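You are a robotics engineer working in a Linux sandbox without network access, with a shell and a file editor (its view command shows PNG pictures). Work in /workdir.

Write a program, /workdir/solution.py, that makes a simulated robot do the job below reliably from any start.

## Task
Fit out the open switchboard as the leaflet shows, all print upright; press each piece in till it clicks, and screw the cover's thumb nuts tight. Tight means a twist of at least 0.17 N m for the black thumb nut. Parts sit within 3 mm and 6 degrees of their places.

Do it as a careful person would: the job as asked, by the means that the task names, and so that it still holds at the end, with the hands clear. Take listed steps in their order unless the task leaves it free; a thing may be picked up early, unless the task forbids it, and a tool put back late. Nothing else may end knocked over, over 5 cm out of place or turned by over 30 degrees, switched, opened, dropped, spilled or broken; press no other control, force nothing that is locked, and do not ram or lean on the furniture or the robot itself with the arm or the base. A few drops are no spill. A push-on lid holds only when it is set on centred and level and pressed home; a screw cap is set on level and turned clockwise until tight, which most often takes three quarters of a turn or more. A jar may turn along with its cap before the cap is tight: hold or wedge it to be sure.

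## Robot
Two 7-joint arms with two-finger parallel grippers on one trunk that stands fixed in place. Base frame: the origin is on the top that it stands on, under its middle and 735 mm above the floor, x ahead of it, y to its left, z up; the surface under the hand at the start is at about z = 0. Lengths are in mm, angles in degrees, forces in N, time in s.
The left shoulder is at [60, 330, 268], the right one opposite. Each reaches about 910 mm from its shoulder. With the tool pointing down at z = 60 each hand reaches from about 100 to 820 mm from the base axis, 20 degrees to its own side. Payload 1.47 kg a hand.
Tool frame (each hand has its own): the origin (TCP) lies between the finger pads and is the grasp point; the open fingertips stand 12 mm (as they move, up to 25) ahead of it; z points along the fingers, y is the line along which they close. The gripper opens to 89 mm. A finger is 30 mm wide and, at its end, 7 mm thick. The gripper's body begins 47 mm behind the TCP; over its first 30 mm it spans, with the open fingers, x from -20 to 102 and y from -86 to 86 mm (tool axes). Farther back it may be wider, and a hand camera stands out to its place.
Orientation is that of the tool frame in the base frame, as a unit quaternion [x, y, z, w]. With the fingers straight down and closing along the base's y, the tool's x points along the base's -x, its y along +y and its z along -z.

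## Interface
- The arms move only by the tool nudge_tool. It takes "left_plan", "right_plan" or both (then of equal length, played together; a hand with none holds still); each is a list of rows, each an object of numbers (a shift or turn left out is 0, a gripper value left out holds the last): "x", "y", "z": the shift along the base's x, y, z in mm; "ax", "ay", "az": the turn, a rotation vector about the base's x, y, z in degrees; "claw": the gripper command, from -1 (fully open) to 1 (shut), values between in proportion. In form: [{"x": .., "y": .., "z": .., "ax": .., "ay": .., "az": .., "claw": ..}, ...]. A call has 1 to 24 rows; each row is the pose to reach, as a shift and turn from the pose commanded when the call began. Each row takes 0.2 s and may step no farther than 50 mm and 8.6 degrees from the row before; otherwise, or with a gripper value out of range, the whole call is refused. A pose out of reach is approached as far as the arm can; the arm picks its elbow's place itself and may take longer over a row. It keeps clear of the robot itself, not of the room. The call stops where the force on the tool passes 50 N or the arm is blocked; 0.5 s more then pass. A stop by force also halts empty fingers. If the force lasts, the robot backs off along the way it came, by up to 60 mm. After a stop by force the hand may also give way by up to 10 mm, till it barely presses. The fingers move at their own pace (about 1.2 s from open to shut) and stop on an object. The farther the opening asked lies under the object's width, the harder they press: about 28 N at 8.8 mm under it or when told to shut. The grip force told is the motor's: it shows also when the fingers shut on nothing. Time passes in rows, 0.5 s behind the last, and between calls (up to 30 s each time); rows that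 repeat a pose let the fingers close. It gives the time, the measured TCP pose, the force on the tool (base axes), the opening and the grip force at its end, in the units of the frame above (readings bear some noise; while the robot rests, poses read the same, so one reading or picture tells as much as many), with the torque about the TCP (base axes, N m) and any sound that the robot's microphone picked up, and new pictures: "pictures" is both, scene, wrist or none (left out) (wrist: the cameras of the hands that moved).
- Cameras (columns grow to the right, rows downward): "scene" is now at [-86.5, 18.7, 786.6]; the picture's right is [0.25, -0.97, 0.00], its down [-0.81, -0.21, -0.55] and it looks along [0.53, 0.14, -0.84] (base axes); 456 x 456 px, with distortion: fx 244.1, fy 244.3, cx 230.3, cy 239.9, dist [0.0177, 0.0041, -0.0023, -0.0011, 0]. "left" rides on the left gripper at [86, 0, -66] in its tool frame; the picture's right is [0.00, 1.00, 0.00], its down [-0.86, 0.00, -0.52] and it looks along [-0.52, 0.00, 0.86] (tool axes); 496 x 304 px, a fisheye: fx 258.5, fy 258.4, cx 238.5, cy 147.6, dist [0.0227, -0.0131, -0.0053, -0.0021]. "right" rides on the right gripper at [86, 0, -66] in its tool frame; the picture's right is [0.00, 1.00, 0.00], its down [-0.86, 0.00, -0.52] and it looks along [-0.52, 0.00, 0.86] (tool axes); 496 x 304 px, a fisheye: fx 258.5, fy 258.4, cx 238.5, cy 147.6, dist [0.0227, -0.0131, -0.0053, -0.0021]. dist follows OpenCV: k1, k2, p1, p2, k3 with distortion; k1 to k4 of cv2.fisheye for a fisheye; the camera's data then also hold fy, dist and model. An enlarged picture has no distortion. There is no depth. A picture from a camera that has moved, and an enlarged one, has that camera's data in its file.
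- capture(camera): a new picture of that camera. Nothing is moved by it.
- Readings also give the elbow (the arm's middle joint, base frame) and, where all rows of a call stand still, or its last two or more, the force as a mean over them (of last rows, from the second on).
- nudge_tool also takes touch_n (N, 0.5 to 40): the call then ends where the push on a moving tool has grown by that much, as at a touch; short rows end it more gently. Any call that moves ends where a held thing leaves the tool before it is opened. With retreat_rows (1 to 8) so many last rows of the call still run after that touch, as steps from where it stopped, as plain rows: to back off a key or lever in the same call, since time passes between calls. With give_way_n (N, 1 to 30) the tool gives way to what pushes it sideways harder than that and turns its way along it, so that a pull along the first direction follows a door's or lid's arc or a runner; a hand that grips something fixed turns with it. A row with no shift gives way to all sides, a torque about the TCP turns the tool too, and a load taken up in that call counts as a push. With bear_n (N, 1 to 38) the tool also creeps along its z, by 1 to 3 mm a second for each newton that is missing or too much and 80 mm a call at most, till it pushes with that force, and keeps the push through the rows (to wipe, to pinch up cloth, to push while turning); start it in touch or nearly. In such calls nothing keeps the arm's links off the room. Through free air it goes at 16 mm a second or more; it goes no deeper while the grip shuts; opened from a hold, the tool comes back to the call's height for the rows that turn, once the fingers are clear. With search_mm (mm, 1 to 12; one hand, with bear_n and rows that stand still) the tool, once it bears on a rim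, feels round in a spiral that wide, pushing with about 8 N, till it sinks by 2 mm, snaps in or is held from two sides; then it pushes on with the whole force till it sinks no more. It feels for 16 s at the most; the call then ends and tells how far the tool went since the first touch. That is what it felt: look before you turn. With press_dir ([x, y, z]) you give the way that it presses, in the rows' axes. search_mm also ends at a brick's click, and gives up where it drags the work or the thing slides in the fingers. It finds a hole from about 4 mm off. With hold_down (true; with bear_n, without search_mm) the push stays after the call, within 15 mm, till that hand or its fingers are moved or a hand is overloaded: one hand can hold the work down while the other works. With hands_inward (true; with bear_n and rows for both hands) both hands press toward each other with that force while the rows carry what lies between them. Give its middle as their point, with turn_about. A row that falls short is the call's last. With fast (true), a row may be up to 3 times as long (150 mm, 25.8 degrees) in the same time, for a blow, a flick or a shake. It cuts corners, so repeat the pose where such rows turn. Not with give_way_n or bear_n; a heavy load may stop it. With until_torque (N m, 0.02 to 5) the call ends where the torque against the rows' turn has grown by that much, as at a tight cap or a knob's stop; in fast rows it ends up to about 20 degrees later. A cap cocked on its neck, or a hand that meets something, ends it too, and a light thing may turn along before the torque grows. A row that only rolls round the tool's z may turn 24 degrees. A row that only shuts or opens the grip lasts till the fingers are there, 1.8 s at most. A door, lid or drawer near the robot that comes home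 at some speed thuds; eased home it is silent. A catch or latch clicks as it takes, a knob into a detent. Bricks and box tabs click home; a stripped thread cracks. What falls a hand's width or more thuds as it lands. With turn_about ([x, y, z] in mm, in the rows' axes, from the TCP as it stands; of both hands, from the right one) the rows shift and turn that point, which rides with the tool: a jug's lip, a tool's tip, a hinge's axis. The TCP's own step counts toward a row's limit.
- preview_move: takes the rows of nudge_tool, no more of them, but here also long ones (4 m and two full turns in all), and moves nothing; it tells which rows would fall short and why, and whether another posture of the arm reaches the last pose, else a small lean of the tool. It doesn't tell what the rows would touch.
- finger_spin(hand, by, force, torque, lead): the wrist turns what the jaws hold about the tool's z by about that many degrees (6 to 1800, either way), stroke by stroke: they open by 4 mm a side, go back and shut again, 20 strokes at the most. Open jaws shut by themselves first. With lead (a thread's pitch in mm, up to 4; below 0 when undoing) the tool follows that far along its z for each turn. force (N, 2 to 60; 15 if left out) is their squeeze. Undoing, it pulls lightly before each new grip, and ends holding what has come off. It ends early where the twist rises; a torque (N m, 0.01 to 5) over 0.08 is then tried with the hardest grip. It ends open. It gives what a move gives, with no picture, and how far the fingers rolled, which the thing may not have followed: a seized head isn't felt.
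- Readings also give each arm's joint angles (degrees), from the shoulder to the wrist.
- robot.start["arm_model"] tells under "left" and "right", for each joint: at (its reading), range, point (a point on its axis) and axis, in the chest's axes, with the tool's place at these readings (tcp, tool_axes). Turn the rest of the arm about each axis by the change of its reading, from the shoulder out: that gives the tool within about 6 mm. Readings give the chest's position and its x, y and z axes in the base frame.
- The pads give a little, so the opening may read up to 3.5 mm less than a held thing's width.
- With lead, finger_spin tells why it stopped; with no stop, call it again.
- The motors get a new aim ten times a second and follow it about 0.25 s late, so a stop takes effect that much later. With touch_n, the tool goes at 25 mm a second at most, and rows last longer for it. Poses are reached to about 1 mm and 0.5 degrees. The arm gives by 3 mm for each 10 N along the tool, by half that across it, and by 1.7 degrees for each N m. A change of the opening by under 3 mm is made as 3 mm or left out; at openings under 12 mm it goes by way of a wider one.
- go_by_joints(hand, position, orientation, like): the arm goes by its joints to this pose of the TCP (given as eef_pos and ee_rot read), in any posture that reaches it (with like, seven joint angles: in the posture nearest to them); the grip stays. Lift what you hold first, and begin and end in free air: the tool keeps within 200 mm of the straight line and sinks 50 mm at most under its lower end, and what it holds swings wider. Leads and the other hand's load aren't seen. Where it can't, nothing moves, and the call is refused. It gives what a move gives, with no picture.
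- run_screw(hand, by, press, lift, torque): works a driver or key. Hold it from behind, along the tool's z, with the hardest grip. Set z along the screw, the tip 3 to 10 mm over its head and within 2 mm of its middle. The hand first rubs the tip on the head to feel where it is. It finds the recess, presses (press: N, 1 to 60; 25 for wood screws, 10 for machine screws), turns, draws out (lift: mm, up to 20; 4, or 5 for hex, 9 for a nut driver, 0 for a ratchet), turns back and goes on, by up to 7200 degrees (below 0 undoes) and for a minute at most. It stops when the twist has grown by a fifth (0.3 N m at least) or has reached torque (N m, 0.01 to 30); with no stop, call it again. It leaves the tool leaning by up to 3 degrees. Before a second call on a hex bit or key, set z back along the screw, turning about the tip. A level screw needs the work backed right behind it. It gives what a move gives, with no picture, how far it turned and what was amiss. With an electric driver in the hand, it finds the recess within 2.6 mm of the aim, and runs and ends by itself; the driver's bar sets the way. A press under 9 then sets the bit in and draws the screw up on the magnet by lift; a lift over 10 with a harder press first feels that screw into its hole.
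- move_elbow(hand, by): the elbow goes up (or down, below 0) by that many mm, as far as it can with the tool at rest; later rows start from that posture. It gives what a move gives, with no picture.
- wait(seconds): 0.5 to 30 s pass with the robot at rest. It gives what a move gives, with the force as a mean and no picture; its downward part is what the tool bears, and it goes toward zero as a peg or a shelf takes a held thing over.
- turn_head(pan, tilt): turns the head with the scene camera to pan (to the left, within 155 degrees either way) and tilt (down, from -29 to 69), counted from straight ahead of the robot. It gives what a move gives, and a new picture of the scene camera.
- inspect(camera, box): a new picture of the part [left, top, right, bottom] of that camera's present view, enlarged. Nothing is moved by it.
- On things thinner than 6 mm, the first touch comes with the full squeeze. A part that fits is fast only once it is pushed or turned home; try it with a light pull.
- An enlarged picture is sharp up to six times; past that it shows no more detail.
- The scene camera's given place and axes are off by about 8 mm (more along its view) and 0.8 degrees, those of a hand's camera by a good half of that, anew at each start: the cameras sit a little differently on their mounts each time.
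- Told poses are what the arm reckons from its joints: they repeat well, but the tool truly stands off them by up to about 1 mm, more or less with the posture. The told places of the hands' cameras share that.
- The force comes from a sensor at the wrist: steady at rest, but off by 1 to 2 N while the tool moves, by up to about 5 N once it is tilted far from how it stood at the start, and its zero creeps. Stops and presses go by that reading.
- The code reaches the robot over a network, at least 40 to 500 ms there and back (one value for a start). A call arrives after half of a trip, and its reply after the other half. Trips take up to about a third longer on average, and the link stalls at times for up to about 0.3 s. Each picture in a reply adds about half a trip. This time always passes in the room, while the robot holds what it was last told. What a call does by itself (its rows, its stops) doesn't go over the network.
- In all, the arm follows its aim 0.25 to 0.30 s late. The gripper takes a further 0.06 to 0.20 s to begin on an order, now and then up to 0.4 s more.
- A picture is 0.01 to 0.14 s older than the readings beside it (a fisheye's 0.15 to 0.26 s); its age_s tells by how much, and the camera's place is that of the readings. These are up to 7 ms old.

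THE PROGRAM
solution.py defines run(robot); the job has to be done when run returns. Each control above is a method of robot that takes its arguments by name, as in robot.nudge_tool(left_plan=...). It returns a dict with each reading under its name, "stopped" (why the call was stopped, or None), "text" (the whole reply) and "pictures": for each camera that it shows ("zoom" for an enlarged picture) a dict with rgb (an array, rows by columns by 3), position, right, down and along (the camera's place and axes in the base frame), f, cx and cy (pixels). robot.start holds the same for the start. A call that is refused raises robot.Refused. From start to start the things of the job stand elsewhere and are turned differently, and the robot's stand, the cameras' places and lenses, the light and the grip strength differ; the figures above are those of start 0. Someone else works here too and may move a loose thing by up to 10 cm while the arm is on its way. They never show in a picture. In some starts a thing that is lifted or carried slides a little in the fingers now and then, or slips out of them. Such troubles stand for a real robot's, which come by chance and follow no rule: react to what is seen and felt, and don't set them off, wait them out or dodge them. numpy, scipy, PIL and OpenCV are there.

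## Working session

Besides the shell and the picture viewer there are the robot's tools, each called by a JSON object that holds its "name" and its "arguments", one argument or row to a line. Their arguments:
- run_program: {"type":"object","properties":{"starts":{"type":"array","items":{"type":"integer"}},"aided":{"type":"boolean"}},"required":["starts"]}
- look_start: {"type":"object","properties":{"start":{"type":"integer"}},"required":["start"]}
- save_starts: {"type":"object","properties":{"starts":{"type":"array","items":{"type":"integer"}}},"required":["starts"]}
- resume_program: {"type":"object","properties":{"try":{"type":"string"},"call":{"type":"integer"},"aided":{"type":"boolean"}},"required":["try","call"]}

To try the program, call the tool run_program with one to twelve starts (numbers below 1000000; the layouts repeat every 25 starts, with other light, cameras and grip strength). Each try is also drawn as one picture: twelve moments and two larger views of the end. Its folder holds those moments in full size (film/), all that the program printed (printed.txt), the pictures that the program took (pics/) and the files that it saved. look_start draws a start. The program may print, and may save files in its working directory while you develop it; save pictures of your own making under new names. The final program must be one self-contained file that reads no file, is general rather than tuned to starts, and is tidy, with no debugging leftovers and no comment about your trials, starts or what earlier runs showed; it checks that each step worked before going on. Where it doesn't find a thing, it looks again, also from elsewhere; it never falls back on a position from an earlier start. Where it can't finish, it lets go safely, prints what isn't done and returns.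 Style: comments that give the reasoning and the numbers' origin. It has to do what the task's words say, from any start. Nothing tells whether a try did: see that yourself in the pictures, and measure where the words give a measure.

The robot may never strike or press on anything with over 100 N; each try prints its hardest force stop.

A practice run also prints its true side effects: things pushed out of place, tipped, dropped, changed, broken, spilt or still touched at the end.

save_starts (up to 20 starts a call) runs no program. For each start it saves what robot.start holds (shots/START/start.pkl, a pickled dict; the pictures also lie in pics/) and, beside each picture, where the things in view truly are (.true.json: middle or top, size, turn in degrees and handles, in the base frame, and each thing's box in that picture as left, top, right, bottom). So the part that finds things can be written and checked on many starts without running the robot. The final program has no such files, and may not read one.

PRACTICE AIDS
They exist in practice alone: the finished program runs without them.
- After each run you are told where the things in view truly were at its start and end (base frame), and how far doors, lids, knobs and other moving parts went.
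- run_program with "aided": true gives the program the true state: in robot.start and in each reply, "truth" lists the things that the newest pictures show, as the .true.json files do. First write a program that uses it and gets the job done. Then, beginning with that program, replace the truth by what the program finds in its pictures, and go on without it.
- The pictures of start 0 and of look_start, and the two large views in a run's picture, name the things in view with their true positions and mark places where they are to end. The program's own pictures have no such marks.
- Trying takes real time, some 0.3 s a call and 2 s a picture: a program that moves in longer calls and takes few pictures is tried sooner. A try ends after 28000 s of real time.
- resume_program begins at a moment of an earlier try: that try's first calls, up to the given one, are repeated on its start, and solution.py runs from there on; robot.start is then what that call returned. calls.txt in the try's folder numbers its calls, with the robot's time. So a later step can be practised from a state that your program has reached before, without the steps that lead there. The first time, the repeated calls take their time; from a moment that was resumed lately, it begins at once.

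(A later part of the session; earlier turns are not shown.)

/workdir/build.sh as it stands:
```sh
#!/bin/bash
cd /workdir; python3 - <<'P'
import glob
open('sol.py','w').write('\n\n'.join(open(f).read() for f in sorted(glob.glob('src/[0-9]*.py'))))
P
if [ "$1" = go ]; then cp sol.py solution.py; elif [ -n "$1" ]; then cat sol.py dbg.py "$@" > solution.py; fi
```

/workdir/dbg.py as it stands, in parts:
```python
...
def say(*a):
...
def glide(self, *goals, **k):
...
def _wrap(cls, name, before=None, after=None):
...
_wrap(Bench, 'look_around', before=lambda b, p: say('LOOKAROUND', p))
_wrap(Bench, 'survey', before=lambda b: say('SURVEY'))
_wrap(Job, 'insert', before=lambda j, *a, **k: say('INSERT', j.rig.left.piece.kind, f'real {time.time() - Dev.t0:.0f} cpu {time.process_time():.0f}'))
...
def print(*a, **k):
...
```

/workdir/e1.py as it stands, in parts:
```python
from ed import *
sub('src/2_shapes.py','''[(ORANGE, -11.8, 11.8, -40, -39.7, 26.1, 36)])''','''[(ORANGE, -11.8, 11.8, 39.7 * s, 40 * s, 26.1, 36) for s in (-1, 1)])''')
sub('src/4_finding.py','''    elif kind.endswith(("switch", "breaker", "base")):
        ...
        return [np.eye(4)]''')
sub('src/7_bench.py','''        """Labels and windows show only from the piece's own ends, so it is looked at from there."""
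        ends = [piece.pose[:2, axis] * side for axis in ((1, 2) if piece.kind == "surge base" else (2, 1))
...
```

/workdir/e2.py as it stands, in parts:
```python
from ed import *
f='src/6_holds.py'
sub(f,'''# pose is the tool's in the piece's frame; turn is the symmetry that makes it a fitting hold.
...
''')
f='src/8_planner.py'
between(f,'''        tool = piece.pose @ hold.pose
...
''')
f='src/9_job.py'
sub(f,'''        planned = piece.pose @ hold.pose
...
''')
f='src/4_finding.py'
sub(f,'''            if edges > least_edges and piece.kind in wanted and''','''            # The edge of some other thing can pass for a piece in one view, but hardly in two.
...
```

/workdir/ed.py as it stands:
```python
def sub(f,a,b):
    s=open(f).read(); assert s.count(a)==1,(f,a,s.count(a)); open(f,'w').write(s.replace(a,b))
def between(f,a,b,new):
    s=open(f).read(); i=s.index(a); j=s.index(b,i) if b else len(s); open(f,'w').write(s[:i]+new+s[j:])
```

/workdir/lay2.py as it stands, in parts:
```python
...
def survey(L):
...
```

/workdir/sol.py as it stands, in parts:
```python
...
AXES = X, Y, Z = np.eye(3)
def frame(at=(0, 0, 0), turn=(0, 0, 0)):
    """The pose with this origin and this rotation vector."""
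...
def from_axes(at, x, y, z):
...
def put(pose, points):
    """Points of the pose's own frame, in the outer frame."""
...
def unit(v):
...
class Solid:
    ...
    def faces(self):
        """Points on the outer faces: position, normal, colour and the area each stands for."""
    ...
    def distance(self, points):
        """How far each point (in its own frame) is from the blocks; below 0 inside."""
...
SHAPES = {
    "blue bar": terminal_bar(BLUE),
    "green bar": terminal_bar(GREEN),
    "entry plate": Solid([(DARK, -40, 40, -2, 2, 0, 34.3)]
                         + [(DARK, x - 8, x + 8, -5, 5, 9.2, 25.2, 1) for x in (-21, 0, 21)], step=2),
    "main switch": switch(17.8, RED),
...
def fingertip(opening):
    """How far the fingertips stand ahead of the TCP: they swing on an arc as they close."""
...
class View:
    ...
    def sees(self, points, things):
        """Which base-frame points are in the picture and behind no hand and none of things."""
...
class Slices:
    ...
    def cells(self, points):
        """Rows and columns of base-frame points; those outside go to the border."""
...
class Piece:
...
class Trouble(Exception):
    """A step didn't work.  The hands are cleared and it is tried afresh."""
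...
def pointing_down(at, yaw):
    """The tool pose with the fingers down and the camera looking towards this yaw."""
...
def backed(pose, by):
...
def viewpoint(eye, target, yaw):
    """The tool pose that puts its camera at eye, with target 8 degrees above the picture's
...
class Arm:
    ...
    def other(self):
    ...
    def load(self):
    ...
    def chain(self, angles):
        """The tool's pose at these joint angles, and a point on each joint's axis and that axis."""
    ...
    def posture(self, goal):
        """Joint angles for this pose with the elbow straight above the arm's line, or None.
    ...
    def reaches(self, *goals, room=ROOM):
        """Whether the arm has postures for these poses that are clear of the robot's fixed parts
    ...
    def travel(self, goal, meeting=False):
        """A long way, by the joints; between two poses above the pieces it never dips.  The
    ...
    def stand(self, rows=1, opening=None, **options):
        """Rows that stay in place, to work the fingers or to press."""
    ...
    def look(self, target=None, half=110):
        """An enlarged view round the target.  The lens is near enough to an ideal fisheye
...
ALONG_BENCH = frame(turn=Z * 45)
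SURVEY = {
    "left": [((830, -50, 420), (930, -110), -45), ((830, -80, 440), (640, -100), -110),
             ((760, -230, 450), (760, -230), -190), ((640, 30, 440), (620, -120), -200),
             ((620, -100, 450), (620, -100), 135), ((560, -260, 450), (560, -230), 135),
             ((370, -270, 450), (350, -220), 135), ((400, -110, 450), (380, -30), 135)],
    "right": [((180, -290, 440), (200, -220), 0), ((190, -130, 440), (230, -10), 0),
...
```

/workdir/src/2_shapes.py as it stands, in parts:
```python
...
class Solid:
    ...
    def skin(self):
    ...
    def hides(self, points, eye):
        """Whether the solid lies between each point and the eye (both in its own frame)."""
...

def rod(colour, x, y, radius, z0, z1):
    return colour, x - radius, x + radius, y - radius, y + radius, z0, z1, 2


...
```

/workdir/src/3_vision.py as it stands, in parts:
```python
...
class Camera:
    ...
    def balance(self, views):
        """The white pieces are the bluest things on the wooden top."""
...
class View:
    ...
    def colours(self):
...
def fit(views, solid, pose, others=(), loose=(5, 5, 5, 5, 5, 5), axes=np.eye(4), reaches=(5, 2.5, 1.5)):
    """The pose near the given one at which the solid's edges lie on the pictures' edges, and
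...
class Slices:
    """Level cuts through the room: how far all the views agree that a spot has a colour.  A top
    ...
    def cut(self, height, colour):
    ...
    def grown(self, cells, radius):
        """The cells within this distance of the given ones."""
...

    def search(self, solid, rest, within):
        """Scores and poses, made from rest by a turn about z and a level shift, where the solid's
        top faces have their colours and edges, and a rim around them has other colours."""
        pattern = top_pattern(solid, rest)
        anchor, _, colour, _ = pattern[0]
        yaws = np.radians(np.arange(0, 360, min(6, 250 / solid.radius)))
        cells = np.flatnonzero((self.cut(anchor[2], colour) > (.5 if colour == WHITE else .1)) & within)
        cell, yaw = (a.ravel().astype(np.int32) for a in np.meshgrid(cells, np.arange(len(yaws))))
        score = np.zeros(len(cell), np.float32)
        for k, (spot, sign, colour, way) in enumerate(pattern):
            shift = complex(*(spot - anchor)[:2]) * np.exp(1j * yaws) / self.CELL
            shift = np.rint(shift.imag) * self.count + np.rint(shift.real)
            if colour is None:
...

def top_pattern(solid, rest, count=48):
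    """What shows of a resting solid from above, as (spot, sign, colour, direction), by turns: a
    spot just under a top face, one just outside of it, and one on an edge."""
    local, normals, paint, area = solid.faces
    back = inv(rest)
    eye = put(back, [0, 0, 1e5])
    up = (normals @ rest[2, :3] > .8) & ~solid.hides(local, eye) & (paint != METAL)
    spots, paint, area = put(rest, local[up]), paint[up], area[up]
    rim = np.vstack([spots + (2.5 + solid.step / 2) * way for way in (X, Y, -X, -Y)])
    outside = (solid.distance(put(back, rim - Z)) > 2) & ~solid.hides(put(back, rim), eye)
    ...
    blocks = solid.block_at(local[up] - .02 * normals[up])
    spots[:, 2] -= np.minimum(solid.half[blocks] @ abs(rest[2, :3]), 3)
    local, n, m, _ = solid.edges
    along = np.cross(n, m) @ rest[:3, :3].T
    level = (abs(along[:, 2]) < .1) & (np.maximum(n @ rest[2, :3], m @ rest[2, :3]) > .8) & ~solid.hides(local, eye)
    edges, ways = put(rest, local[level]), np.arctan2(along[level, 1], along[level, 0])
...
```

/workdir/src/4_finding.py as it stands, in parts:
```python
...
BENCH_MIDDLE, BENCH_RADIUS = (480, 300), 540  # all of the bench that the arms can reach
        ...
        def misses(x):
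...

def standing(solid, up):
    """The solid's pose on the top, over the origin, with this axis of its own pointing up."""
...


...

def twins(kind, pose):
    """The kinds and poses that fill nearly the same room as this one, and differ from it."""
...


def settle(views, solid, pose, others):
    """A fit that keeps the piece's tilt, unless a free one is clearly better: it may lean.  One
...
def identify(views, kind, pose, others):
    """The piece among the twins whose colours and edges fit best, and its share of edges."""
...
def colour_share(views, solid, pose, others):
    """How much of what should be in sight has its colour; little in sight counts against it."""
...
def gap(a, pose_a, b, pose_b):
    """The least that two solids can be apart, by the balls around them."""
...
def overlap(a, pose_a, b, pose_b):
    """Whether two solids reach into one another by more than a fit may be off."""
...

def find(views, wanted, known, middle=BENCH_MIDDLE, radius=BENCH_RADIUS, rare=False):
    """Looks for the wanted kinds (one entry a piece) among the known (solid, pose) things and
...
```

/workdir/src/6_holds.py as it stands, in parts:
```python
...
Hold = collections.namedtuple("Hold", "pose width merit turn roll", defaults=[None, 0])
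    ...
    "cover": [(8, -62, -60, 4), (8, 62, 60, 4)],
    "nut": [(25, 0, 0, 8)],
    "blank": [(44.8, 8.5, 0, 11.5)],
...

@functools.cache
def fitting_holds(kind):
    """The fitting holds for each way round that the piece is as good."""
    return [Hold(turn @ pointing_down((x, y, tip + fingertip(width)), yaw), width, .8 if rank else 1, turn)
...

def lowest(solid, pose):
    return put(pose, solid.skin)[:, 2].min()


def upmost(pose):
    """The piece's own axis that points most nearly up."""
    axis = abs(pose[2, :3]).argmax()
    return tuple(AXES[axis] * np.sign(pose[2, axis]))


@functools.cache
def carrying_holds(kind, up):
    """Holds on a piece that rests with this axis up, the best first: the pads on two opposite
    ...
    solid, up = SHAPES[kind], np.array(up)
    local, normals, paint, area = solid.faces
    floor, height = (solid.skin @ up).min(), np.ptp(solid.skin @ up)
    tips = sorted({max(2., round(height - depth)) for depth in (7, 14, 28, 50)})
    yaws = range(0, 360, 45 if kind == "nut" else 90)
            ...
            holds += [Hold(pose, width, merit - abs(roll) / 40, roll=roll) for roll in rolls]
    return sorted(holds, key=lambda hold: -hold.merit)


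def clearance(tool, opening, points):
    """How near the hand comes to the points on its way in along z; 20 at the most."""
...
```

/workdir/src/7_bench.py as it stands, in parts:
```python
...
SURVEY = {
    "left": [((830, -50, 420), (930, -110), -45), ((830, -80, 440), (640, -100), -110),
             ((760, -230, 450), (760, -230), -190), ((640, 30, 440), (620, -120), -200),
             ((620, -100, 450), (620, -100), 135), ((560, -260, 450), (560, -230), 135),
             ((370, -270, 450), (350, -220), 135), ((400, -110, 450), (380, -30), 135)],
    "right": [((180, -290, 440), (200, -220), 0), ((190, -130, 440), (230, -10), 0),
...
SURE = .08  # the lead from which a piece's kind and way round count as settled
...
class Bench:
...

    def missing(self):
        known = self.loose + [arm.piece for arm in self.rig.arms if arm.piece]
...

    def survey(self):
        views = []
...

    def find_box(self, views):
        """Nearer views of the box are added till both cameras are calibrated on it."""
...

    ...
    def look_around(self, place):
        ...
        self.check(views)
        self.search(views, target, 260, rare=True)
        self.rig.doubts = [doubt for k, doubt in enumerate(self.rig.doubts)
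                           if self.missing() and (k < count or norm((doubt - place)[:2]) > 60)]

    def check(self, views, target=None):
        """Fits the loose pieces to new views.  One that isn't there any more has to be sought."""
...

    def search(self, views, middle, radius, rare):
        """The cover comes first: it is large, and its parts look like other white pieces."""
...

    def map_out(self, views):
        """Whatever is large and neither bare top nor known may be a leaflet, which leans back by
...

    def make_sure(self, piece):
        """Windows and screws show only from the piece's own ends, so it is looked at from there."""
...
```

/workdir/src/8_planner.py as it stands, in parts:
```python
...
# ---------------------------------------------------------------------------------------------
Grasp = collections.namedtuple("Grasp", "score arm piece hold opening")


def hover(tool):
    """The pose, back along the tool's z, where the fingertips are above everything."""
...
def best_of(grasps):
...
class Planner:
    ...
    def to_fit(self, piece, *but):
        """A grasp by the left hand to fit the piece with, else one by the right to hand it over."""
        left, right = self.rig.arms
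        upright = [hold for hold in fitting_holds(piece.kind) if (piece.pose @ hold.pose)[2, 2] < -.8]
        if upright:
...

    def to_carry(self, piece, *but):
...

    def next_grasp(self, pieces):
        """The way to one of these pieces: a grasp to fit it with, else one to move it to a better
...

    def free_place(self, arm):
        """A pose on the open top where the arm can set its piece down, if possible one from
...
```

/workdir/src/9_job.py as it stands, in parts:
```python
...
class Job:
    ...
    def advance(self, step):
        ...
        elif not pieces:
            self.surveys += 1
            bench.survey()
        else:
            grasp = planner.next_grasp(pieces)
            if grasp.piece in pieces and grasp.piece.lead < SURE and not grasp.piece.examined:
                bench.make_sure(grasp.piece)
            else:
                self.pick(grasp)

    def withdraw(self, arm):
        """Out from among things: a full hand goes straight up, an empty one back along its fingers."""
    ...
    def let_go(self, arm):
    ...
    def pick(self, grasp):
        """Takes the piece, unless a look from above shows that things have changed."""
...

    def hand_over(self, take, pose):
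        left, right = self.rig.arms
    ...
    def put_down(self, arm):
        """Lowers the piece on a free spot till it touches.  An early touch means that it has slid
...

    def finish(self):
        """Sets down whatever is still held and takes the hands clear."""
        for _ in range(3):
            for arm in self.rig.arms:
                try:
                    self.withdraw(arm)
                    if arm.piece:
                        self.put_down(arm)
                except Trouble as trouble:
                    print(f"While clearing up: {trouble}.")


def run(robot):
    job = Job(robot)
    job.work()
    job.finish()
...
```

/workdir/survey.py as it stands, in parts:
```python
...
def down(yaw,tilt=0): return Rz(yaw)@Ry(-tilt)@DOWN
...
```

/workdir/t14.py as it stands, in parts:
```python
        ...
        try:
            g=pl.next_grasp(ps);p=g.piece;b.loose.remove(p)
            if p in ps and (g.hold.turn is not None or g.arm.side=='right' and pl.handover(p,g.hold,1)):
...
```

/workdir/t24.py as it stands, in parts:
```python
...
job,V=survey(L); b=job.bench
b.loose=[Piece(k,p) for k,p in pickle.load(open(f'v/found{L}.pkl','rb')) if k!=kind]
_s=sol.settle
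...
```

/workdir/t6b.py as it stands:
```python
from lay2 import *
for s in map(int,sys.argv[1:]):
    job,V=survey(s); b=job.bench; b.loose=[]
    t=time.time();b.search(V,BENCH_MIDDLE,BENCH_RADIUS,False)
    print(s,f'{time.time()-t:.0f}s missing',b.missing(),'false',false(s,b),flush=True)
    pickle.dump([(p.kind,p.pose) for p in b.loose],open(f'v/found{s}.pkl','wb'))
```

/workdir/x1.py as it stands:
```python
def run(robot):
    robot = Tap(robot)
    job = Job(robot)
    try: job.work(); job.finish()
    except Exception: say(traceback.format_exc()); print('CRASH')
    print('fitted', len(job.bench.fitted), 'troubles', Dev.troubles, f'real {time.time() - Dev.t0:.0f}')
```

View /workdir/v/a.png

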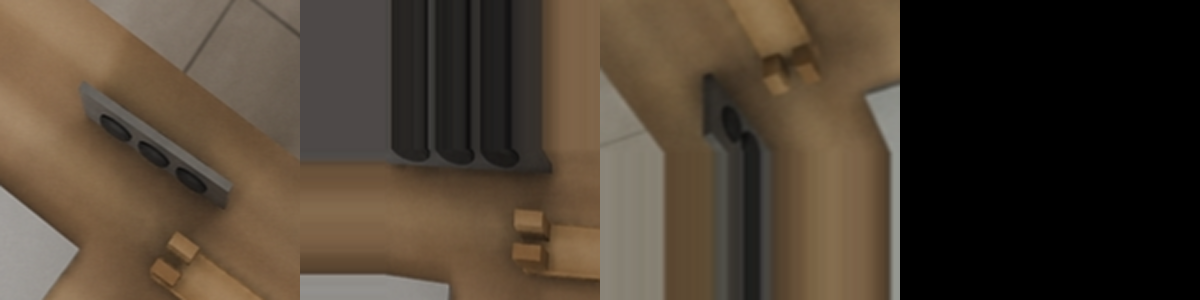

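```bash
cd /workdir; cat > t25.py <<'P'
from lay2 import *
# coverage of the survey + pieces in the box
job,V=survey(9)
us=np.arange(60,1120,40); vs=np.arange(100,-420,-40)
for v in vs:
    P=put(ALONG_BENCH,np.c_[us,np.full(len(us),v),np.full(len(us),15)])
    print(f'{v:5d}',' '.join(str(int(n)) for n in sum(w.sees(P,[]).astype(int) for w in V)))
print('     ',' '.join(str(u//100%10) for u in us))
allp=[]
for L in range(25):
    F=pickle.load(open(f'v/found{L}.pkl','rb'))
    for k,p in F:
        c=put(p,SHAPES[k].centre); b=put(inv(frame((509,367.5,0),Z*45)),c); allp.append((k,*put(inv(ALONG_BENCH),c)[:2]))
        if abs(b[0])<162 and abs(b[1])<93: print(L,k,b.round())
A=np.array([a[1:] for a in allp if a[0]!='cover']); print(A.min(0),A.max(0)); 
for a in allp:
    if a[0]!='cover' and (a[1]>800 or a[1]<200): print(a[0],round(a[1]),round(a[2]),end='; ')
P
python3 t25.py; for d in runs/024*; do ./sh.sh $d 0 9999 150 | grep -E "TROUBLE" | head -20; done
```

```text
  100 1 1 2 2 2 2 2 2 3 2 4 4 4 4 3 4 4 4 3 2 2 2 1 1 2 2 2
   60 1 1 1 3 3 2 2 3 3 4 5 5 5 6 5 5 5 5 5 4 3 3 2 2 2 2 1
   20 1 1 2 3 3 4 3 3 4 4 7 6 6 6 5 5 5 5 7 6 5 3 2 2 2 1 1
  -20 1 2 2 4 4 4 5 4 6 7 8 8 7 6 5 5 5 6 7 6 5 3 2 2 2 1 1
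  -60 2 2 3 4 4 4 5 5 6 9 9 9 8 8 6 7 7 8 7 7 5 4 2 2 1 1 1
 -100 2 2 3 4 4 4 4 6 7 8 8 8 8 7 7 7 7 8 8 7 6 4 2 1 1 1 1
 -140 2 2 3 4 4 4 4 6 7 8 8 8 9 8 7 7 7 8 8 7 7 4 4 1 1 1 1
 -180 1 2 3 3 4 4 4 4 5 8 9 9 9 7 7 7 7 8 8 7 7 4 3 2 1 1 1
 -220 1 1 3 3 4 4 4 3 4 7 9 9 9 7 7 7 7 8 7 7 6 5 3 2 1 1 1
 -260 1 1 2 3 3 3 2 2 3 5 6 7 8 7 7 7 7 7 7 6 6 4 2 2 2 1 1
 -300 1 1 2 2 2 2 2 2 3 2 5 6 6 7 7 7 6 5 4 5 3 2 2 2 2 1 1
 -340 1 1 1 2 2 2 2 2 2 2 3 5 5 5 5 6 5 4 2 2 1 1 1 1 0 0 1
 -380 0 1 1 2 2 2 2 1 2 2 3 4 4 3 4 3 3 2 1 1 1 1 0 0 0 0 0
      0 1 1 1 2 2 3 3 3 4 4 5 5 5 6 6 7 7 7 8 8 9 9 9 0 0 1
7 entry plate [121. -39.  21.]
12 entry plate [ 70. -35.  21.]
14 entry plate [-11.  35.  21.]
20 entry plate [-51.  46.  21.]
23 entry plate [145. -43.  21.]
[ 104.22 -362.32] [935.18 100.41]
nut 840 -319; blank 178 27; leakage switch 133 -291; cartridge 187 -204; nut 803 -182; blank 104 -31; cartridge 149 -299; surge base 193 -20; nut 807 -134; blank 862 -325; blank 808 -194; main switch 197 -309; blank 832 -58; leakage switch 157 -282; main switch 199 54; cartridge 172 -253; leakage switch 156 -276; cartridge 178 -308; blank 194 -106; blank 832 -230; blank 817 -51; surge base 185 6; cartridge 166 -342; leakage switch 139 -267; surge base 173 -27; cartridge 135 -314; nut 831 -107; entry plate 815 -285; blank 161 -265; blank 935 -267; green bar 159 -304; surge base 170 -54; nut 818 -216; nut 856 -305; cartridge 197 -217; blank 166 -301; blank 132 -273; surge base 158 -29; blank 177 -309; cartridge 199 -166; entry plate 811 -213; blank 195 -17; cartridge 199 -194; leakage switch 141 -13; blank 176 -104; entry plate 847 -352; nut 811 -118; [70] TROUBLE At the green bar: the green bar has left the fingers.
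[170] TROUBLE At the leakage switch: the leakage switch has slid in the fingers.
[251] TROUBLE At the cartridge: the cartridge has met something on its way in.
[259] TROUBLE At the cartridge: the cartridge has met something on its way in.
[264] TROUBLE At the cartridge: the cartridge sits badly in the fingers.
[283] TROUBLE At the cartridge: the cartridge has met something on its way in.
[336] TROUBLE At the cartridge: the cartridge has met something on its way in.
[344] TROUBLE At the cartridge: the cartridge has met something on its way in.
[349] TROUBLE At the cartridge: the cartridge sits badly in the fingers.
[352] TROUBLE At the cartridge: the cartridge has left the fingers.
[406] TROUBLE At the cartridge: the cartridge has met something on its way in.
[575] TROUBLE At the nut: the nut has left the fingers.
[203] TROUBLE At the cartridge: the fingers stopped at 0.0 mm on the cartridge.
[232] TROUBLE At the cartridge: the cartridge sits badly in the fingers.
[283] TROUBLE At the cartridge: the cartridge has met something on its way in.
[291] TROUBLE At the cartridge: the cartridge has met something on its way in.
[297] TROUBLE At the cartridge: the cartridge sits badly in the fingers.
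[316] TROUBLE At the cartridge: the cartridge has met something on its way in.
[324] TROUBLE At the cartridge: the cartridge has met something on its way in.
[329] TROUBLE At the cartridge: the cartridge sits badly in the fingers.
[348] TROUBLE At the cartridge: the cartridge has met something on its way in.
[357] TROUBLE At the cartridge: the cartridge has met something on its way in.
[362] TROUBLE At the cartridge: the cartridge sits badly in the fingers.
[381] TROUBLE At the cartridge: the cartridge has met something on its way in.
[398] TROUBLE At the green breaker: the green breaker has left the fingers.
[632] TROUBLE At the blank: the blank has left the fingers.
[187] TROUBLE At the leakage switch: the leakage switch has slid in the fingers.
[312] TROUBLE At the cartridge: the cartridge has left the fingers.
[351] TROUBLE At the cartridge: the cartridge has met something on its way in.
[359] TROUBLE At the cartridge: the cartridge has met something on its way in.
[364] TROUBLE At the cartridge: the cartridge sits badly in the fingers.
[384] TROUBLE At the cartridge: the cartridge has met something on its way in.
[392] TROUBLE At the cartridge: the cartridge has met something on its way in.
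[398] TROUBLE At the cartridge: the cartridge sits badly in the fingers.
[417] TROUBLE At the cartridge: the cartridge has met something on its way in.
[425] TROUBLE At the cartridge: the cartridge has met something on its way in.
[430] TROUBLE At the cartridge: the cartridge sits badly in the fingers.
[522] TROUBLE At the blue breaker: the blue breaker has left the fingers.
[611] TROUBLE At the nut: the nut doesn't get tight.
[635] TROUBLE At the nut: the nut has missed its stud.
[640] TROUBLE At the nut: the nut sits badly in the fingers.
[658] TROUBLE At the nut: the nut has missed its stud.
[665] TROUBLE At the nut: the nut has missed its stud.
[670] TROUBLE At the nut: the nut sits badly in the fingers.
[688] TROUBLE At the nut: the nut has missed its stud.
[695] TROUBLE At the nut: the nut has missed its stud.
[209] TROUBLE At the cartridge: the cartridge has met something on its way in.
[244] TROUBLE At the cartridge: the cartridge has met something on its way in.
[354] TROUBLE At the blue breaker: the blue breaker sits badly in the fingers.
```

```bash
cd /workdir; cat > t26.py <<'P'
from lay2 import *
job,V=survey(9); L=job.rig.left
for eye in [(830,-230,420),(800,-250,420),(850,-200,400),(780,-260,440)]:
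  for t in [(900,-290),(920,-260)]:
    print(eye,t,[ (yaw,L.posture(p).round().astype(int).tolist()) for yaw in (-135,-90,-45,0) for p in [viewpoint(put(ALONG_BENCH,eye),put(ALONG_BENCH,(*t,0)),yaw)] if L.reaches(p)])
for eye,t,yaw in SURVEY['left']: print(L.posture(viewpoint(put(ALONG_BENCH,eye),put(ALONG_BENCH,(*t,0)),yaw)).round())
P
python3 t26.py; for d in runs/024*; do ./sh.sh $d 0 9999 400 | grep -A12 -E "left the fingers" | grep -E "TROUBLE|LOOKAR|search|check|sure" | cut -c1-200; done
```

```text
(830, -230, 420) (900, -290) [(-135, [-1, 18, 0, 90, -24, 45, 59])]
(830, -230, 420) (920, -260) [(-135, [0, 19, 0, 90, -30, 47, 62]), (-90, [6, 51, 0, 34, -30, 88, 97])]
(800, -250, 420) (900, -290) [(-135, [3, 17, 0, 92, -33, 46, 67]), (-90, [9, 46, 0, 42, -30, 84, 102])]
(800, -250, 420) (920, -260) [(-135, [4, 18, 0, 92, -38, 48, 69]), (-90, [9, 47, 0, 41, -35, 86, 103])]
(850, -200, 400) (900, -290) [(-135, [-5, 17, 0, 95, -16, 38, 53]), (-90, [0, 41, 0, 51, -20, 76, 96])]
(850, -200, 400) (920, -260) [(-135, [-5, 18, 0, 95, -24, 39, 57]), (-90, [1, 41, 0, 51, -25, 76, 98])]
(780, -260, 440) (900, -290) [(-135, [6, 16, 0, 91, -36, 50, 70]), (-90, [11, 47, 0, 38, -33, 89, 103])]
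(780, -260, 440) (920, -260) [(-135, [6, 17, 0, 91, -40, 52, 71]), (-90, [12, 48, 0, 37, -37, 90, 103])]
[ -9.  41.   0.  44. -20.  94. 127.]
[-11.  26.   0.  57.  -5. 103.  57.]
[ -7.   5.   0.  98.   8.  55. -21.]
[-44. -34.   0. 139.  42.  70. -75.]
[-21. -21.   0. 121.  22.  71. -72.]
[  4. -11.   0. 112.  14.  65. -46.]
[ 29. -26.   0. 125.   8.  66. -18.]
[  9. -50.   0. 137.  10.  85. -36.]
[70] TROUBLE At the green bar: the green bar has left the fingers.
[71] LOOKAROUND [508.6 216.4 122.9]
[82] search 1s missing [] cover [737. 578. 11.] [0 0 1] 1.11; nut [547. 67. 8.] [0 0 1] 1.00; nut [820. 369. 9.] [0 0 1] 1.00; leakage switch [ 300. -111. 18.] [1 0 0] 0.17; cartridge [654. 146. 7.] [
[352] TROUBLE At the cartridge: the cartridge has left the fingers.
[353] LOOKAROUND [398.8 32.5 124.9]
[363] search 1s missing [] cover [737. 578. 11.] [0 0 1] 1.11; nut [546. 67. 8.] [0 0 1] 1.00; nut [820. 369. 9.] [0 0 1] 1.00; green breaker [456. 19. 37.] [0 0 1] 0.68; blank [108. 143. 8.] [1 0 0] 
[575] TROUBLE At the nut: the nut has left the fingers.
[577] LOOKAROUND [489.2 188.2 128.9]
[587] search 0s missing [] nut [820. 369. 9.] [0 0 1] 1.00; blank [108. 143. 8.] [1 0 0] 0.10; blank [714. 390. 8.] [1 0 0] 0.11; nut [492. 177. 8.] [0 0 1] 1.00
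[398] TROUBLE At the green breaker: the green breaker has left the fingers.
[399] LOOKAROUND [457.8 45.6 138.3]
[409] search 1s missing [] cover [770. 569. 11.] [0 0 1] 1.09; nut [664. 308. 8.] [0 0 1] 1.00; nut [545. 224. 8.] [0 0 1] 1.00; blue breaker [479. 79. 37.] [0 0 1] 0.89; blank [231. 55. 9.] [1 0 0] 0
[632] TROUBLE At the blank: the blank has left the fingers.
[634] LOOKAROUND [535.8 103.9 121.2]
[644] search 0s missing [] blank [548. 121. 9.] [1 0 0] 0.07
[312] TROUBLE At the cartridge: the cartridge has left the fingers.
[313] LOOKAROUND [355.1 82.3 126.1]
[324] check green breaker 0.77 col 0.96 [-3.7 2.9 -0.7] [0.1 0.1 3. ]
[324] search 1s missing [] cover [806. 540. 11.] [0 0 1] 0.74; nut [717. 374. 8.] [0 0 1] 1.00; green breaker [463. 28. 37.] [0 0 1] 0.72; nut [679. 338. 8.] [0 0 1] 1.00; blank [375. -9. 9.] [1 0 0] 
[522] TROUBLE At the blue breaker: the blue breaker has left the fingers.
[523] LOOKAROUND [395.5 154.7 137.1]
[533] search 1s missing [] cover [806. 540. 11.] [0 0 1] 0.74; nut [717. 374. 8.] [0 0 1] 1.00; nut [679. 337. 8.] [0 0 1] 1.00; blank [375. -8. 9.] [1 0 0] 0.06; blank [615. 247. 8.] [1 0 0] 0.07; ye
[765] TROUBLE At the nut: the nut has left the fingers.
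[767] LOOKAROUND [360.6 83.9 16.4]
[777] search 1s missing ['nut'] blank [375. -9. 8.] [1 0 0] 0.06; blank [616. 247. 8.] [1 0 0] 0.07; nut [359. 85. 8.] [0 0 1] 1.00
```

```bash
cd /workdir; cp -r src src_bak1; python3 - <<'P'
from ed import *
f='src/3_vision.py'
sub(f,'''    def search(self, solid, rest, within):
        """Scores and poses, made from rest by a turn about z and a level shift, where the solid's
        top faces have their colours and edges, and a rim around them has other colours."""
        pattern = top_pattern(solid, rest)
''','''    def search(self, solid, up, height, within):
        """Scores and poses of the solid, resting this way up at this height, where its top faces
        have their colours and edges, and a rim around them has other colours."""
        pattern = [(spot + Z * height, *more) for spot, *more in top_pattern(solid, tuple(up))]
        rest = frame(Z * height) @ standing(solid, up)
''')
sub(f,'''def top_pattern(solid, rest, count=48):
''','''@functools.cache
def top_pattern(solid, way_up, count=48):
''')
sub(f,'''    local, normals, paint, area = solid.faces
    back = inv(rest)
''','''    local, normals, paint, area = solid.faces
    back = inv(rest := standing(solid, way_up))
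''')
sub(f,"up = (normals @ rest[2, :3] > .8) &","up = (normals @ way_up > .7) &")
sub(f,"solid.half[blocks] @ abs(rest[2, :3]), 3)","solid.half[blocks] @ np.abs(way_up), 3)")
sub(f,"level = (abs(along[:, 2]) < .1) & (np.maximum(n @ rest[2, :3], m @ rest[2, :3]) > .8) & ~solid.hides(local, eye)",
      "level = (abs(along[:, 2]) < .2) & (np.maximum(n @ way_up, m @ way_up) > .7) & ~solid.hides(local, eye)")
f='src/2_shapes.py'
sub(f,'''def rod(colour''','''def lowest(solid, pose):
    return put(pose, solid.skin)[:, 2].min()


def standing(solid, up):
    """The solid's pose on the top, over the origin, with this direction of its own pointing up."""
    turn = unit(np.cross(up, Z)) * np.degrees(np.arccos(up[2])) if up[2] > -1 else X * 180
    pose = frame(turn=turn) @ frame(-solid.centre)
    return frame(-Z * lowest(solid, pose)) @ pose


def rod(colour''')
f='src/6_holds.py'
sub(f,'''def lowest(solid, pose):
    return put(pose, solid.skin)[:, 2].min()


''','')
f='src/4_finding.py'
between(f,'def standing(solid, up):','def twins','''def usual_ups(kind):
    """The piece's own axes that point up when it has been laid out or set down."""
    if kind in ("cover", "nut"):
        return [Z]
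    return [Z, Y if kind.endswith(("bar", "plate")) else X] + [-X] * kind.endswith(("switch", "breaker"))


def all_ups(kind):
    """After a fall it may lie on any face, or lean round any of its axes.  The nut is round, and
    the cover is too large to tip far."""
    axes, step = ([Y], 15) if kind == "nut" else (AXES, 5 if kind == "cover" else 15)
    ups = {tuple(put(frame(turn=axis * angle), np.roll(axis, 1)).round(6))
           for axis in axes for angle in range(0, 360, step)}
    return [up for up in sorted(ups) if kind != "cover" or up[2] > .93]


''')
between(f,'def find(views','','''def blocked(solid, pose, things):
    return any(overlap(solid, pose, *thing) for thing in things)


def confirm(views, kind, pose, others):
    """The piece at this pose, and how well that is borne out: its share of edges, in the main."""
    piece, edges = identify(views, kind, pose, others)
    # The edge of some other thing can pass for a piece in one view, but hardly in two.
    sightings = sum(view.sees(put(pose, piece.solid.skin[::11]), others).mean() > .4 for view in views)
    return piece, (edges - .2 * (sightings < 2)) * (colour_share(views, *piece.body, others) > .55)


def find(slices, wanted, known, grades):
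    """Looks for the wanted kinds (one entry a piece), resting as usual among the known (solid,
    pose) things, and gives the pieces that it finds.  The clearest are taken first, grade by
    grade, as they explain away false matches and tell what they hide of the others."""
    views, wanted, found, tops = slices.views, list(wanted), [], slices.tops(known)
    # Whatever covers a disc of 90 mm is no small piece: the floor, a leaflet, a tray.
    large = slices.grown(~slices.grown(slices.bare | slices.grown(tops > 0, 30), 45), 45)
    large |= slices.grown(large & (slices.cut(0, RUST) > .9), 22)  # the tray's wall is much like the plate
    levels = (0, (tops < 3.5) & ~large), (4, (tops > 2) & (tops < 12))  # the top, the box's floor
    rough = [(score, kind, pose) for kind in dict.fromkeys(wanted) for up in usual_ups(kind)
             for level in levels[:1 if SHAPES[kind].paint[0] == WHITE else 2]
             for score, pose in slices.search(SHAPES[kind], up, *level)]
    for grade in grades:
        doubtful = []
        for _, kind, pose in sorted(rough, key=lambda hit: -hit[0]):
            solid = SHAPES[kind]
            near = [thing for thing in known + [piece.body for piece in found] if gap(solid, pose, *thing) < 60]
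            if kind not in wanted or blocked(solid, pose, near) or colour_share(views, solid, pose, near) < .5:
                continue
            pose, edges = settle(views, solid, pose, near)
            if edges < .3:
                continue
            piece, edges = confirm(views, kind, pose, near)
            if edges > grade and piece.kind in wanted:
                wanted.remove(piece.kind)
                found.append(piece)
            else:
                doubtful.append((edges, piece.kind, piece.pose))
        rough = doubtful
    return found


def find_fallen(slices, kind, known):
    """A slow search for a piece that may lean, or lie on other things: gives the best match, or
    None, and how well it is borne out."""
    views, solid, tops, rough = slices.views, SHAPES[kind], slices.tops(known), []
    for height in range(0, 80, 8):
        borne = slices.grown(tops > height - 5, solid.radius)
        for up in all_ups(kind):
            free = tops < height + put(standing(solid, up), solid.centre)[2] + 2
            rough += slices.search(solid, up, height, borne & free)
    rough.sort(key=lambda hit: -hit[0])
    poses = (pose for _, pose in rough
             if not blocked(solid, pose, known) and colour_share(views, solid, pose, known) > .5)
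    fits = [fit(views, solid, pose, known, (6, 6, 6, 10, 10, 10), reaches=(7, 5, 4, 2.5, 1.5))
            for pose in itertools.islice(poses, 60)]
    fits = sorted((option for option in fits if lowest(solid, option[0]) > -3 and not blocked(solid, option[0], known)),
                  key=lambda option: -option[1])
    matches = (confirm(views, kind, pose, known) for pose, _ in fits[:10])
    return max((match for match in matches if match[0].kind == kind), key=lambda match: match[1], default=(None, 0))
''')
f='src/7_bench.py'
sub(f,'''"left": [((830, -50, 420), (930, -110), -45), ((830, -80, 440), (640, -100), -110),
             ((760, -230, 450), (760, -230), -190), ((640, 30, 440), (620, -120), -200),
             ((620, -100, 450), (620, -100), 135), ((560, -260, 450), (560, -230), 135),
             ((370, -270, 450), (350, -220), 135), ((400, -110, 450), (380, -30), 135)],''',
'''"left": [((830, -50, 420), (930, -110), -45), ((800, -250, 420), (920, -260), -90),
             ((830, -80, 440), (640, -100), -110), ((760, -230, 450), (760, -230), -190),
             ((640, 30, 440), (620, -120), -200), ((620, -100, 450), (620, -100), 135),
             ((560, -260, 450), (560, -230), 135), ((370, -270, 450), (350, -220), 135),
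             ((400, -110, 450), (380, -30), 135)],''')
between(f,'    def survey(self):','    def find_box','''    def survey(self, count):
        """Looks over the whole bench; each time after the first from places 30 mm to one side."""
        views, aside = [], put(frame(turn=Z * 120 * count), X * 30 * (count > 0))
        for arm in self.rig.arms:
            own = []
            for eye, target, yaw in SURVEY[arm.side]:
                poses = [viewpoint(put(ALONG_BENCH, eye) + shift, put(ALONG_BENCH, (*target, 0)), yaw)
                         for shift in (aside, 0)]
                arm.travel(poses[not arm.reaches(poses[0])])
                own.append(arm.look())
            if arm.camera.white is None:
                arm.camera.balance(own)
            views += own
        if self.box is None:
            self.find_box(views)
        self.check(views)
        self.rig.doubts = self.search(Slices(views, BENCH_MIDDLE, BENCH_RADIUS), (.65, .55, .45))
        self.map_out(views)

''')
sub(f,"        self.search(views, target, 260, rare=True)\n","        self.search(Slices(views, target, 260), (.65,))\n")
between(f,'    def search(self, views, middle','    def map_out','''    def search(self, slices, grades):
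        """Adds the missing pieces that these views show, and gives the places of near misses.
        The cover comes first: it is large, and its parts look like other white pieces."""
        hunches = []
        for first in (True, False):
            self.loose += find(slices, [kind for kind in self.missing() if (kind == "cover") == first], self.known, grades)
            for kind in [kind for kind in self.missing() if (kind == "cover") == first]:
                piece, edges = find_fallen(slices, kind, self.known)
                if edges > .55:
                    self.loose.append(piece)
                elif piece:
                    hunches.append(piece.centre)
        return hunches

''')
f='src/9_job.py'
sub(f,'''            self.surveys += 1
            bench.survey()''','''            self.surveys += 1
            bench.survey(self.surveys - 1)''')
P
grep -n "look_around" -A14 src/7_bench.py | head -30
```

```text
119:    def look_around(self, place):
120-        """Brings the map up to date round a place where something fell or was moved."""
121-        target, poses = np.r_[place[:2], 20], []
122-        for bearing in range(np.random.default_rng(int(self.rig.last["time_s"])).integers(72), 360, 72):
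123-            sides = bearing, bearing + 24, bearing - 24
124-            poses += itertools.islice(((arm, pose) for arm in self.rig.arms
125-                                       for pose in self.viewpoints(arm, target, 380, 20, sides)), 1)
126-        views = self.look_from(sorted(poses, key=lambda pair: pair[0].side), target, 115)
127-        self.rig.doubts = [doubt for doubt in self.rig.doubts if norm((doubt - place)[:2]) > 60]
128-        count = len(self.rig.doubts)
129-        self.check(views)
130-        self.search(Slices(views, target, 260), (.65,))
131-        self.rig.doubts = [doubt for k, doubt in enumerate(self.rig.doubts)
132-                           if self.missing() and (k < count or norm((doubt - place)[:2]) > 60)]
133-
```

```bash
cd /workdir; python3 - <<'P'
from ed import *
f='src/7_bench.py'
sub(f,'''        self.check(views)
        self.search(Slices(views, target, 260), (.65,))
''','''        if views:
            self.check(views)
            self.search(Slices(views, target, 260), (.65,))
''')
sub(f,'''    def missing(self):''','''    def in_the_way(self, kind):
        """The loose pieces that lie where the next piece of this kind, or the hand on it, comes down."""
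        seat, solid = self.seat(kind), SHAPES[kind]
        for piece in self.loose:
            points = put(inv(seat) @ piece.pose, piece.solid.skin)
            if ((points > solid.low) & (points < solid.high))[:, :2].all(1).any() or any(
                    clearance(inv(hold.turn) @ hold.pose, hold.width + 9, points) < 2 for hold in fitting_holds(kind)):
                yield piece

    def missing(self):''')
f='src/6_holds.py'
sub(f,'''"nut": [(25, 0, 0, 8)],''','''"nut": [(25, 0, 0, 8), (25, 0, 0, 10.5)],''')
sub(f,'''    return sorted(holds, key=lambda hold: -hold.merit)
''','''    if kind == "nut" and up[2] < 1:  # it leaves room for a second hand only if held by 4 mm of its collar
        tip, sides = (4 * Z, (X, Y, -X, -Y)) if up[2] else (-11 * Z - 6 * up, (Z, -Z))
        holds += [Hold(backed(from_axes(tip, side, np.cross(side, up), -up), fingertip(12)), 12, 0) for side in sides]
    return sorted(holds, key=lambda hold: -hold.merit)
''')
f='src/8_planner.py'
sub(f,"if (piece.pose @ hold.pose)[2, 2] < -.8]","if (piece.pose @ hold.pose)[2, 2] < -.7]")
sub(f,'''Grasp = collections.namedtuple("Grasp", "score arm piece hold opening")
''','''Grasp = collections.namedtuple("Grasp", "score arm piece hold opening")
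Drag = collections.namedtuple("Drag", "arm piece tool shift")
''')
between(f,'    def next_grasp','    def free_place','''    def to_drag(self, piece):
        """Shut fingertips on a piece's top can drag it to where it can be taken.  Its long way
        comes first, as it may tip over the other way."""
        bench, solid = self.bench, piece.solid
        things, points = bench.things(piece.centre, piece), bench.points(piece.centre, piece)
        skin = put(piece.pose, solid.faces[0])
        top = skin[skin[:, 2] > skin[:, 2].max() - 1].mean(0) + Z * fingertip(2)
        ways = [unit(piece.pose[:3, axis] * [side, side, 0]) for axis in np.argsort(solid.low - solid.high)
                for side in (1, -1) if abs(piece.pose[2, axis]) < .7]
        for way in ways:
            ends = []
            for length in range(8, 60, 4):
                there = Piece(piece.kind, frame(way * length) @ piece.pose)
                if any(other.distance(put(inv(pose), skin + way * length + 2 * Z)).min() < 0 for other, pose in things) \\
                        or not bench.top[bench.slices.cells(there.centre)]:
                    break
                if grasp := self.to_fit(there, piece) or self.to_carry(there, piece):
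                    ends.append((grasp.score, length))
            if not ends:
                continue
            shift, bearing = way * max(ends)[1], np.degrees(np.arctan2(way[1], way[0]))
            for aside, yaw, arm in itertools.product((0, -5, 5), range(0, 360, 90), self.rig.arms):
                tool = pointing_down(top + aside * np.cross(way, Z), bearing + yaw)
                if min(clearance(pose, 2, points) for pose in (tool, frame(shift) @ tool)) > 1.5 \\
                        and arm.reaches(hover(tool), tool, frame(shift) @ tool):
                    return Drag(arm, piece, tool, shift)
        return None

    def next_move(self, pieces):
        """The way to one of these pieces: a grasp to fit it with, else one to move it to a better
        place, else one to clear a neighbour away, else a drag."""
        grasp = best_of(map(self.to_fit, pieces))
        if not grasp or grasp.score < .3:
            grasp = best_of([grasp, *map(self.to_carry, pieces)])
        if grasp:
            return grasp
        near = sorted(((gap(*piece.body, *other.body), piece, other) for piece in pieces for other in self.bench.loose
                       if other is not piece and gap(*piece.body, *other.body) < 50), key=lambda pair: pair[0])
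        movable = [(piece, grasp) for _, piece, other in near if (grasp := self.to_carry(other))]
        for piece, grasp in movable:
            if self.to_fit(piece, grasp.piece) or self.to_carry(piece, grasp.piece):
                return grasp
        for move in itertools.chain(map(self.to_drag, pieces), (grasp for _, grasp in movable)):
            if move:
                return move
        self.rig.doubts.append(pieces[0].centre)
        raise Trouble(f"there is no room to take the {pieces[0].kind}")

''')
f='src/9_job.py'
sub(f,'''            grasp = planner.next_grasp(pieces)
            if grasp.piece in pieces and grasp.piece.lead < SURE and not grasp.piece.examined:
                bench.make_sure(grasp.piece)
            else:
                self.pick(grasp)
''','''            strays = list(bench.in_the_way(step[0]))
            move = best_of(planner.to_carry(piece) for piece in strays if piece not in pieces) \\
                or planner.next_move([piece for piece in strays if piece in pieces] or pieces)
            if move.piece in pieces and move.piece.lead < SURE and not move.piece.examined:
                bench.make_sure(move.piece)
            elif isinstance(move, Drag):
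                self.drag(*move)
            else:
                self.pick(move)
''')
sub(f,'''    def hand_over(self''','''    def drag(self, arm, piece, tool, shift):
        """The pads hold better than the top does, so a light push takes the piece along."""
        arm.travel(hover(tool))
        arm.stand(opening=2)
        self.bench.check([arm.look(piece.centre)], piece)
        if self.rig.doubts:
            return
        arm.reaching = True
        self.rig.doubts.append(piece.centre)
        arm.glide(frame(-Z * 3) @ tool, touch_n=3)
        if abs(arm.pose - tool)[2, 3] > 5:
            raise Trouble(f"the fingers have missed the top of the {piece.kind}")
        arm.glide(frame(shift) @ arm.pose, pace=3, bear_n=4)
        piece.pose = frame(shift) @ piece.pose

    def hand_over(self''')
between(f,'    def finish(self):','def run(robot)','''    def finish(self):
        """Sets down whatever is still held, if need be right where it is, and takes the hands clear."""
        for last_resort, arm in itertools.product((False, False, True), self.rig.arms):
            try:
                self.withdraw(arm)
                if arm.piece and last_resort:
                    arm.glide(frame(-Z * lowest(*arm.load)) @ arm.pose, touch_n=4)
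                    self.let_go(arm)
                elif arm.piece:
                    self.put_down(arm)
            except Trouble as trouble:
                print(f"While clearing up: {trouble}.")


''')
sub('dbg.py',"_wrap(Bench, 'survey', before=lambda b: say('SURVEY'))","_wrap(Bench, 'survey', before=lambda b, n: say('SURVEY'))\n_wrap(Job, 'drag', before=lambda j, a, p, t, s: say('DRAG', p.kind, p.centre, s))\n_ff = find_fallen\ndef find_fallen(slices, kind, known):\n    t = time.process_time(); p, e = _ff(slices, kind, known); say('FALLEN', kind, f'{e:.2f}', p and (p.centre, p.pose[2, :3] * 10), f'{time.process_time() - t:.0f}s'); return p, e")
sub('t6b.py',"b.search(V,BENCH_MIDDLE,BENCH_RADIUS,False)","h=b.search(Slices(V,BENCH_MIDDLE,BENCH_RADIUS),(.65,.55,.45))")
sub('t6b.py',"'false',","'hunch',h,'false',")
sub('t14.py',"g=pl.next_grasp(ps);p=g.piece;b.loose.remove(p)","""st=list(b.in_the_way(kind))
            if st: out.append(f'STRAY {[q.kind for q in st]} for {kind}')
            g=best_of(pl.to_carry(q) for q in st if q not in ps) or pl.next_move([q for q in st if q in ps] or ps);p=g.piece
            if isinstance(g,Drag): out.append(f'DRAG {p.kind} {g.shift} {time.time()-t:.0f}s');p.pose=frame(g.shift)@p.pose;continue
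            b.loose.remove(p)""")
P
./build.sh; (timeout 550 python3 t6b.py 9 &  timeout 550 python3 t14.py 23 11 20 14 12; wait)
```

```text
9 18s missing [] hunch [] false []
== 23 58s green bar r s0.4 1s; DRAG entry plate [-17.29  16.65   0.  ] 36s; MOVE entry plate l s0.5 [624. 456.]->[516. 132.] 3s; MOVE green breaker l s1.6 [390. 240.]->[336.  48.] 1s; MOVE yellow breaker r s2.0 [301. 220.]->[372.  84.] 1s; MOVE blank l s1.7 [649. 180.]->[384.  84.] 3s
== 11 12s MOVE blue bar l s0.2 [491. 182.]->[312. -61.] 2s; MOVE green bar l s1.6 [565. 154.]->[312. -61.] 2s; cartridge r s0.5 1s; MOVE green breaker r s2.0 [284. 199.]->[336.  60.] 0s; MOVE blank l s1.1 [614. 542.]->[364.  76.] 3s
== 20 9s STRAY ['entry plate'] for blue bar; MOVE entry plate for blue bar l s0.7 [441. 364.]->[348.  24.] 3s; MOVE blue bar l s1.6 [585. 227.]->[461. 151.] 2s; MOVE green bar l s0.6 [697. 230.]->[461. 151.] 2s
== 14 8s MOVE blue bar l s1.6 [599. 158.]->[264.  59.] 1s; MOVE green bar l s1.6 [658. 272.]->[264.  59.] 1s; MOVE nut l s1.0 [781. 311.]->[360.  96.] 3s
== 12 12s MOVE blue bar l s1.3 [637. 125.]->[365.  53.] 2s; MOVE blank l s0.4 [417. 444.]->[384.  84.] 5s
```

```bash
cd /workdir; cat > t27.py <<'P'
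from lay2 import *
job,V=survey(11); b=job.bench; pl=job.planner; b.loose=[Piece(k,p) for k,p in pickle.load(open(f'v/found11.pkl','rb'))]; b.map_out(V); b.loose=[]
kinds=sys.argv[1:]
for kind in kinds:
    kind=kind.replace('_',' '); S=SHAPES[kind]; out=[]
    ups={'X':X,'-X':-X,'Y':Y,'-Y':-Y,'Z':Z,'-Z':-Z}
    if kind=='nut': ups={'X':X,'-X':-X,'-Z':-Z,'tilt':unit(3*X+4*Z)}
    if kind.endswith(('switch','breaker')): ups.update({'-Z+y':unit(-Z+.33*Y),'-Z-y':unit(-Z-.6*Y)})
    for name,up in ups.items():
        r=[]
        for yaw in (10,100,190,280):
            p=Piece(kind,frame((400,80,0),Z*yaw)@standing(S,up)); t=time.time()
            g=pl.to_fit(p); c=None if g else pl.to_carry(p)
            r.append(f'{g.arm.side[0]}{g.score:.1f}' if g else f'C{c.score:.1f}' if c else '-')
        out.append(f'{name}: '+' '.join(r))
    print(kind,' | '.join(out),flush=True)
P
(timeout 560 python3 t27.py nut blue_bar entry_plate main_switch & timeout 560 python3 t27.py surge_base cartridge green_breaker blank; wait)
```

```text
surge base X: r1.9 r1.9 r1.9 r1.9 | -X: r1.9 r1.9 r1.9 r1.9 | Y: r2.0 r2.0 r2.0 r2.0 | -Y: r2.0 r2.0 r2.0 r2.0 | Z: l2.0 l2.0 l2.0 l2.0 | -Z: r2.0 r2.0 r2.0 r2.0
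cartridge X: r2.0 r2.0 r2.0 r2.0 | -X: r2.0 r2.0 r2.0 r2.0 | Y: r1.6 r1.6 r1.6 r1.6 | -Y: r1.6 r1.6 r1.6 r1.6 | Z: l2.0 l2.0 l2.0 l2.0 | -Z: r2.0 r2.0 r2.0 r2.0
green breaker X: r1.5 r1.5 r1.5 r1.5 | -X: r1.5 r1.5 r1.5 r1.5 | Y: r1.2 r1.2 r1.2 r1.2 | -Y: r1.2 r1.2 r1.2 r1.2 | Z: l2.0 l2.0 l2.0 l2.0 | -Z: r2.0 r2.0 r2.0 r2.0 | -Z+y: r2.0 r2.0 r2.0 r2.0 | -Z-y: r2.0 r2.0 r2.0 r2.0
blank X: r2.0 r2.0 r2.0 r2.0 | -X: r2.0 r2.0 r2.0 r2.0 | Y: r1.3 r1.3 r1.3 r1.3 | -Y: r1.3 r1.3 r1.3 r1.3 | Z: l2.0 l2.0 l2.0 l2.0 | -Z: r2.0 r2.0 r2.0 r2.0
nut X: r1.0 r1.0 r1.0 r1.0 | -X: r1.0 r1.0 r1.0 r1.0 | -Z: r1.0 r1.0 r1.0 r1.0 | tilt: l2.0 l2.0 l2.0 l2.0
blue bar X: r1.7 r1.7 r1.7 r1.7 | -X: r1.7 r1.7 r1.7 r1.7 | Y: r1.3 r1.3 r1.3 r1.3 | -Y: r1.3 r1.3 r1.3 r1.3 | Z: l2.0 l2.0 l2.0 l2.0 | -Z: r1.6 r1.6 r1.6 r1.6
entry plate X: r1.9 r1.9 r1.9 r1.9 | -X: r1.9 r1.9 r1.9 r1.9 | Y: r1.3 r1.3 r1.3 r1.3 | -Y: r1.3 r1.3 r1.3 r1.3 | Z: l2.0 l2.0 l2.0 l2.0 | -Z: l2.0 l2.0 l2.0 l2.0
main switch X: r1.5 r1.5 r1.5 r1.5 | -X: r1.5 r1.5 r1.5 r1.5 | Y: r1.2 r1.2 r1.2 r1.2 | -Y: r1.2 r1.2 r1.2 r1.2 | Z: l2.0 l2.0 l2.0 l2.0 | -Z: r1.9 r1.9 r1.9 r1.9 | -Z+y: r1.9 r1.9 r1.9 r1.9 | -Z-y: r1.9 r1.9 r1.9 r1.9
```

```bash
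cd /workdir; ./build.sh x1.py; python3 -c "import solution"
```

```text
(no output)
```

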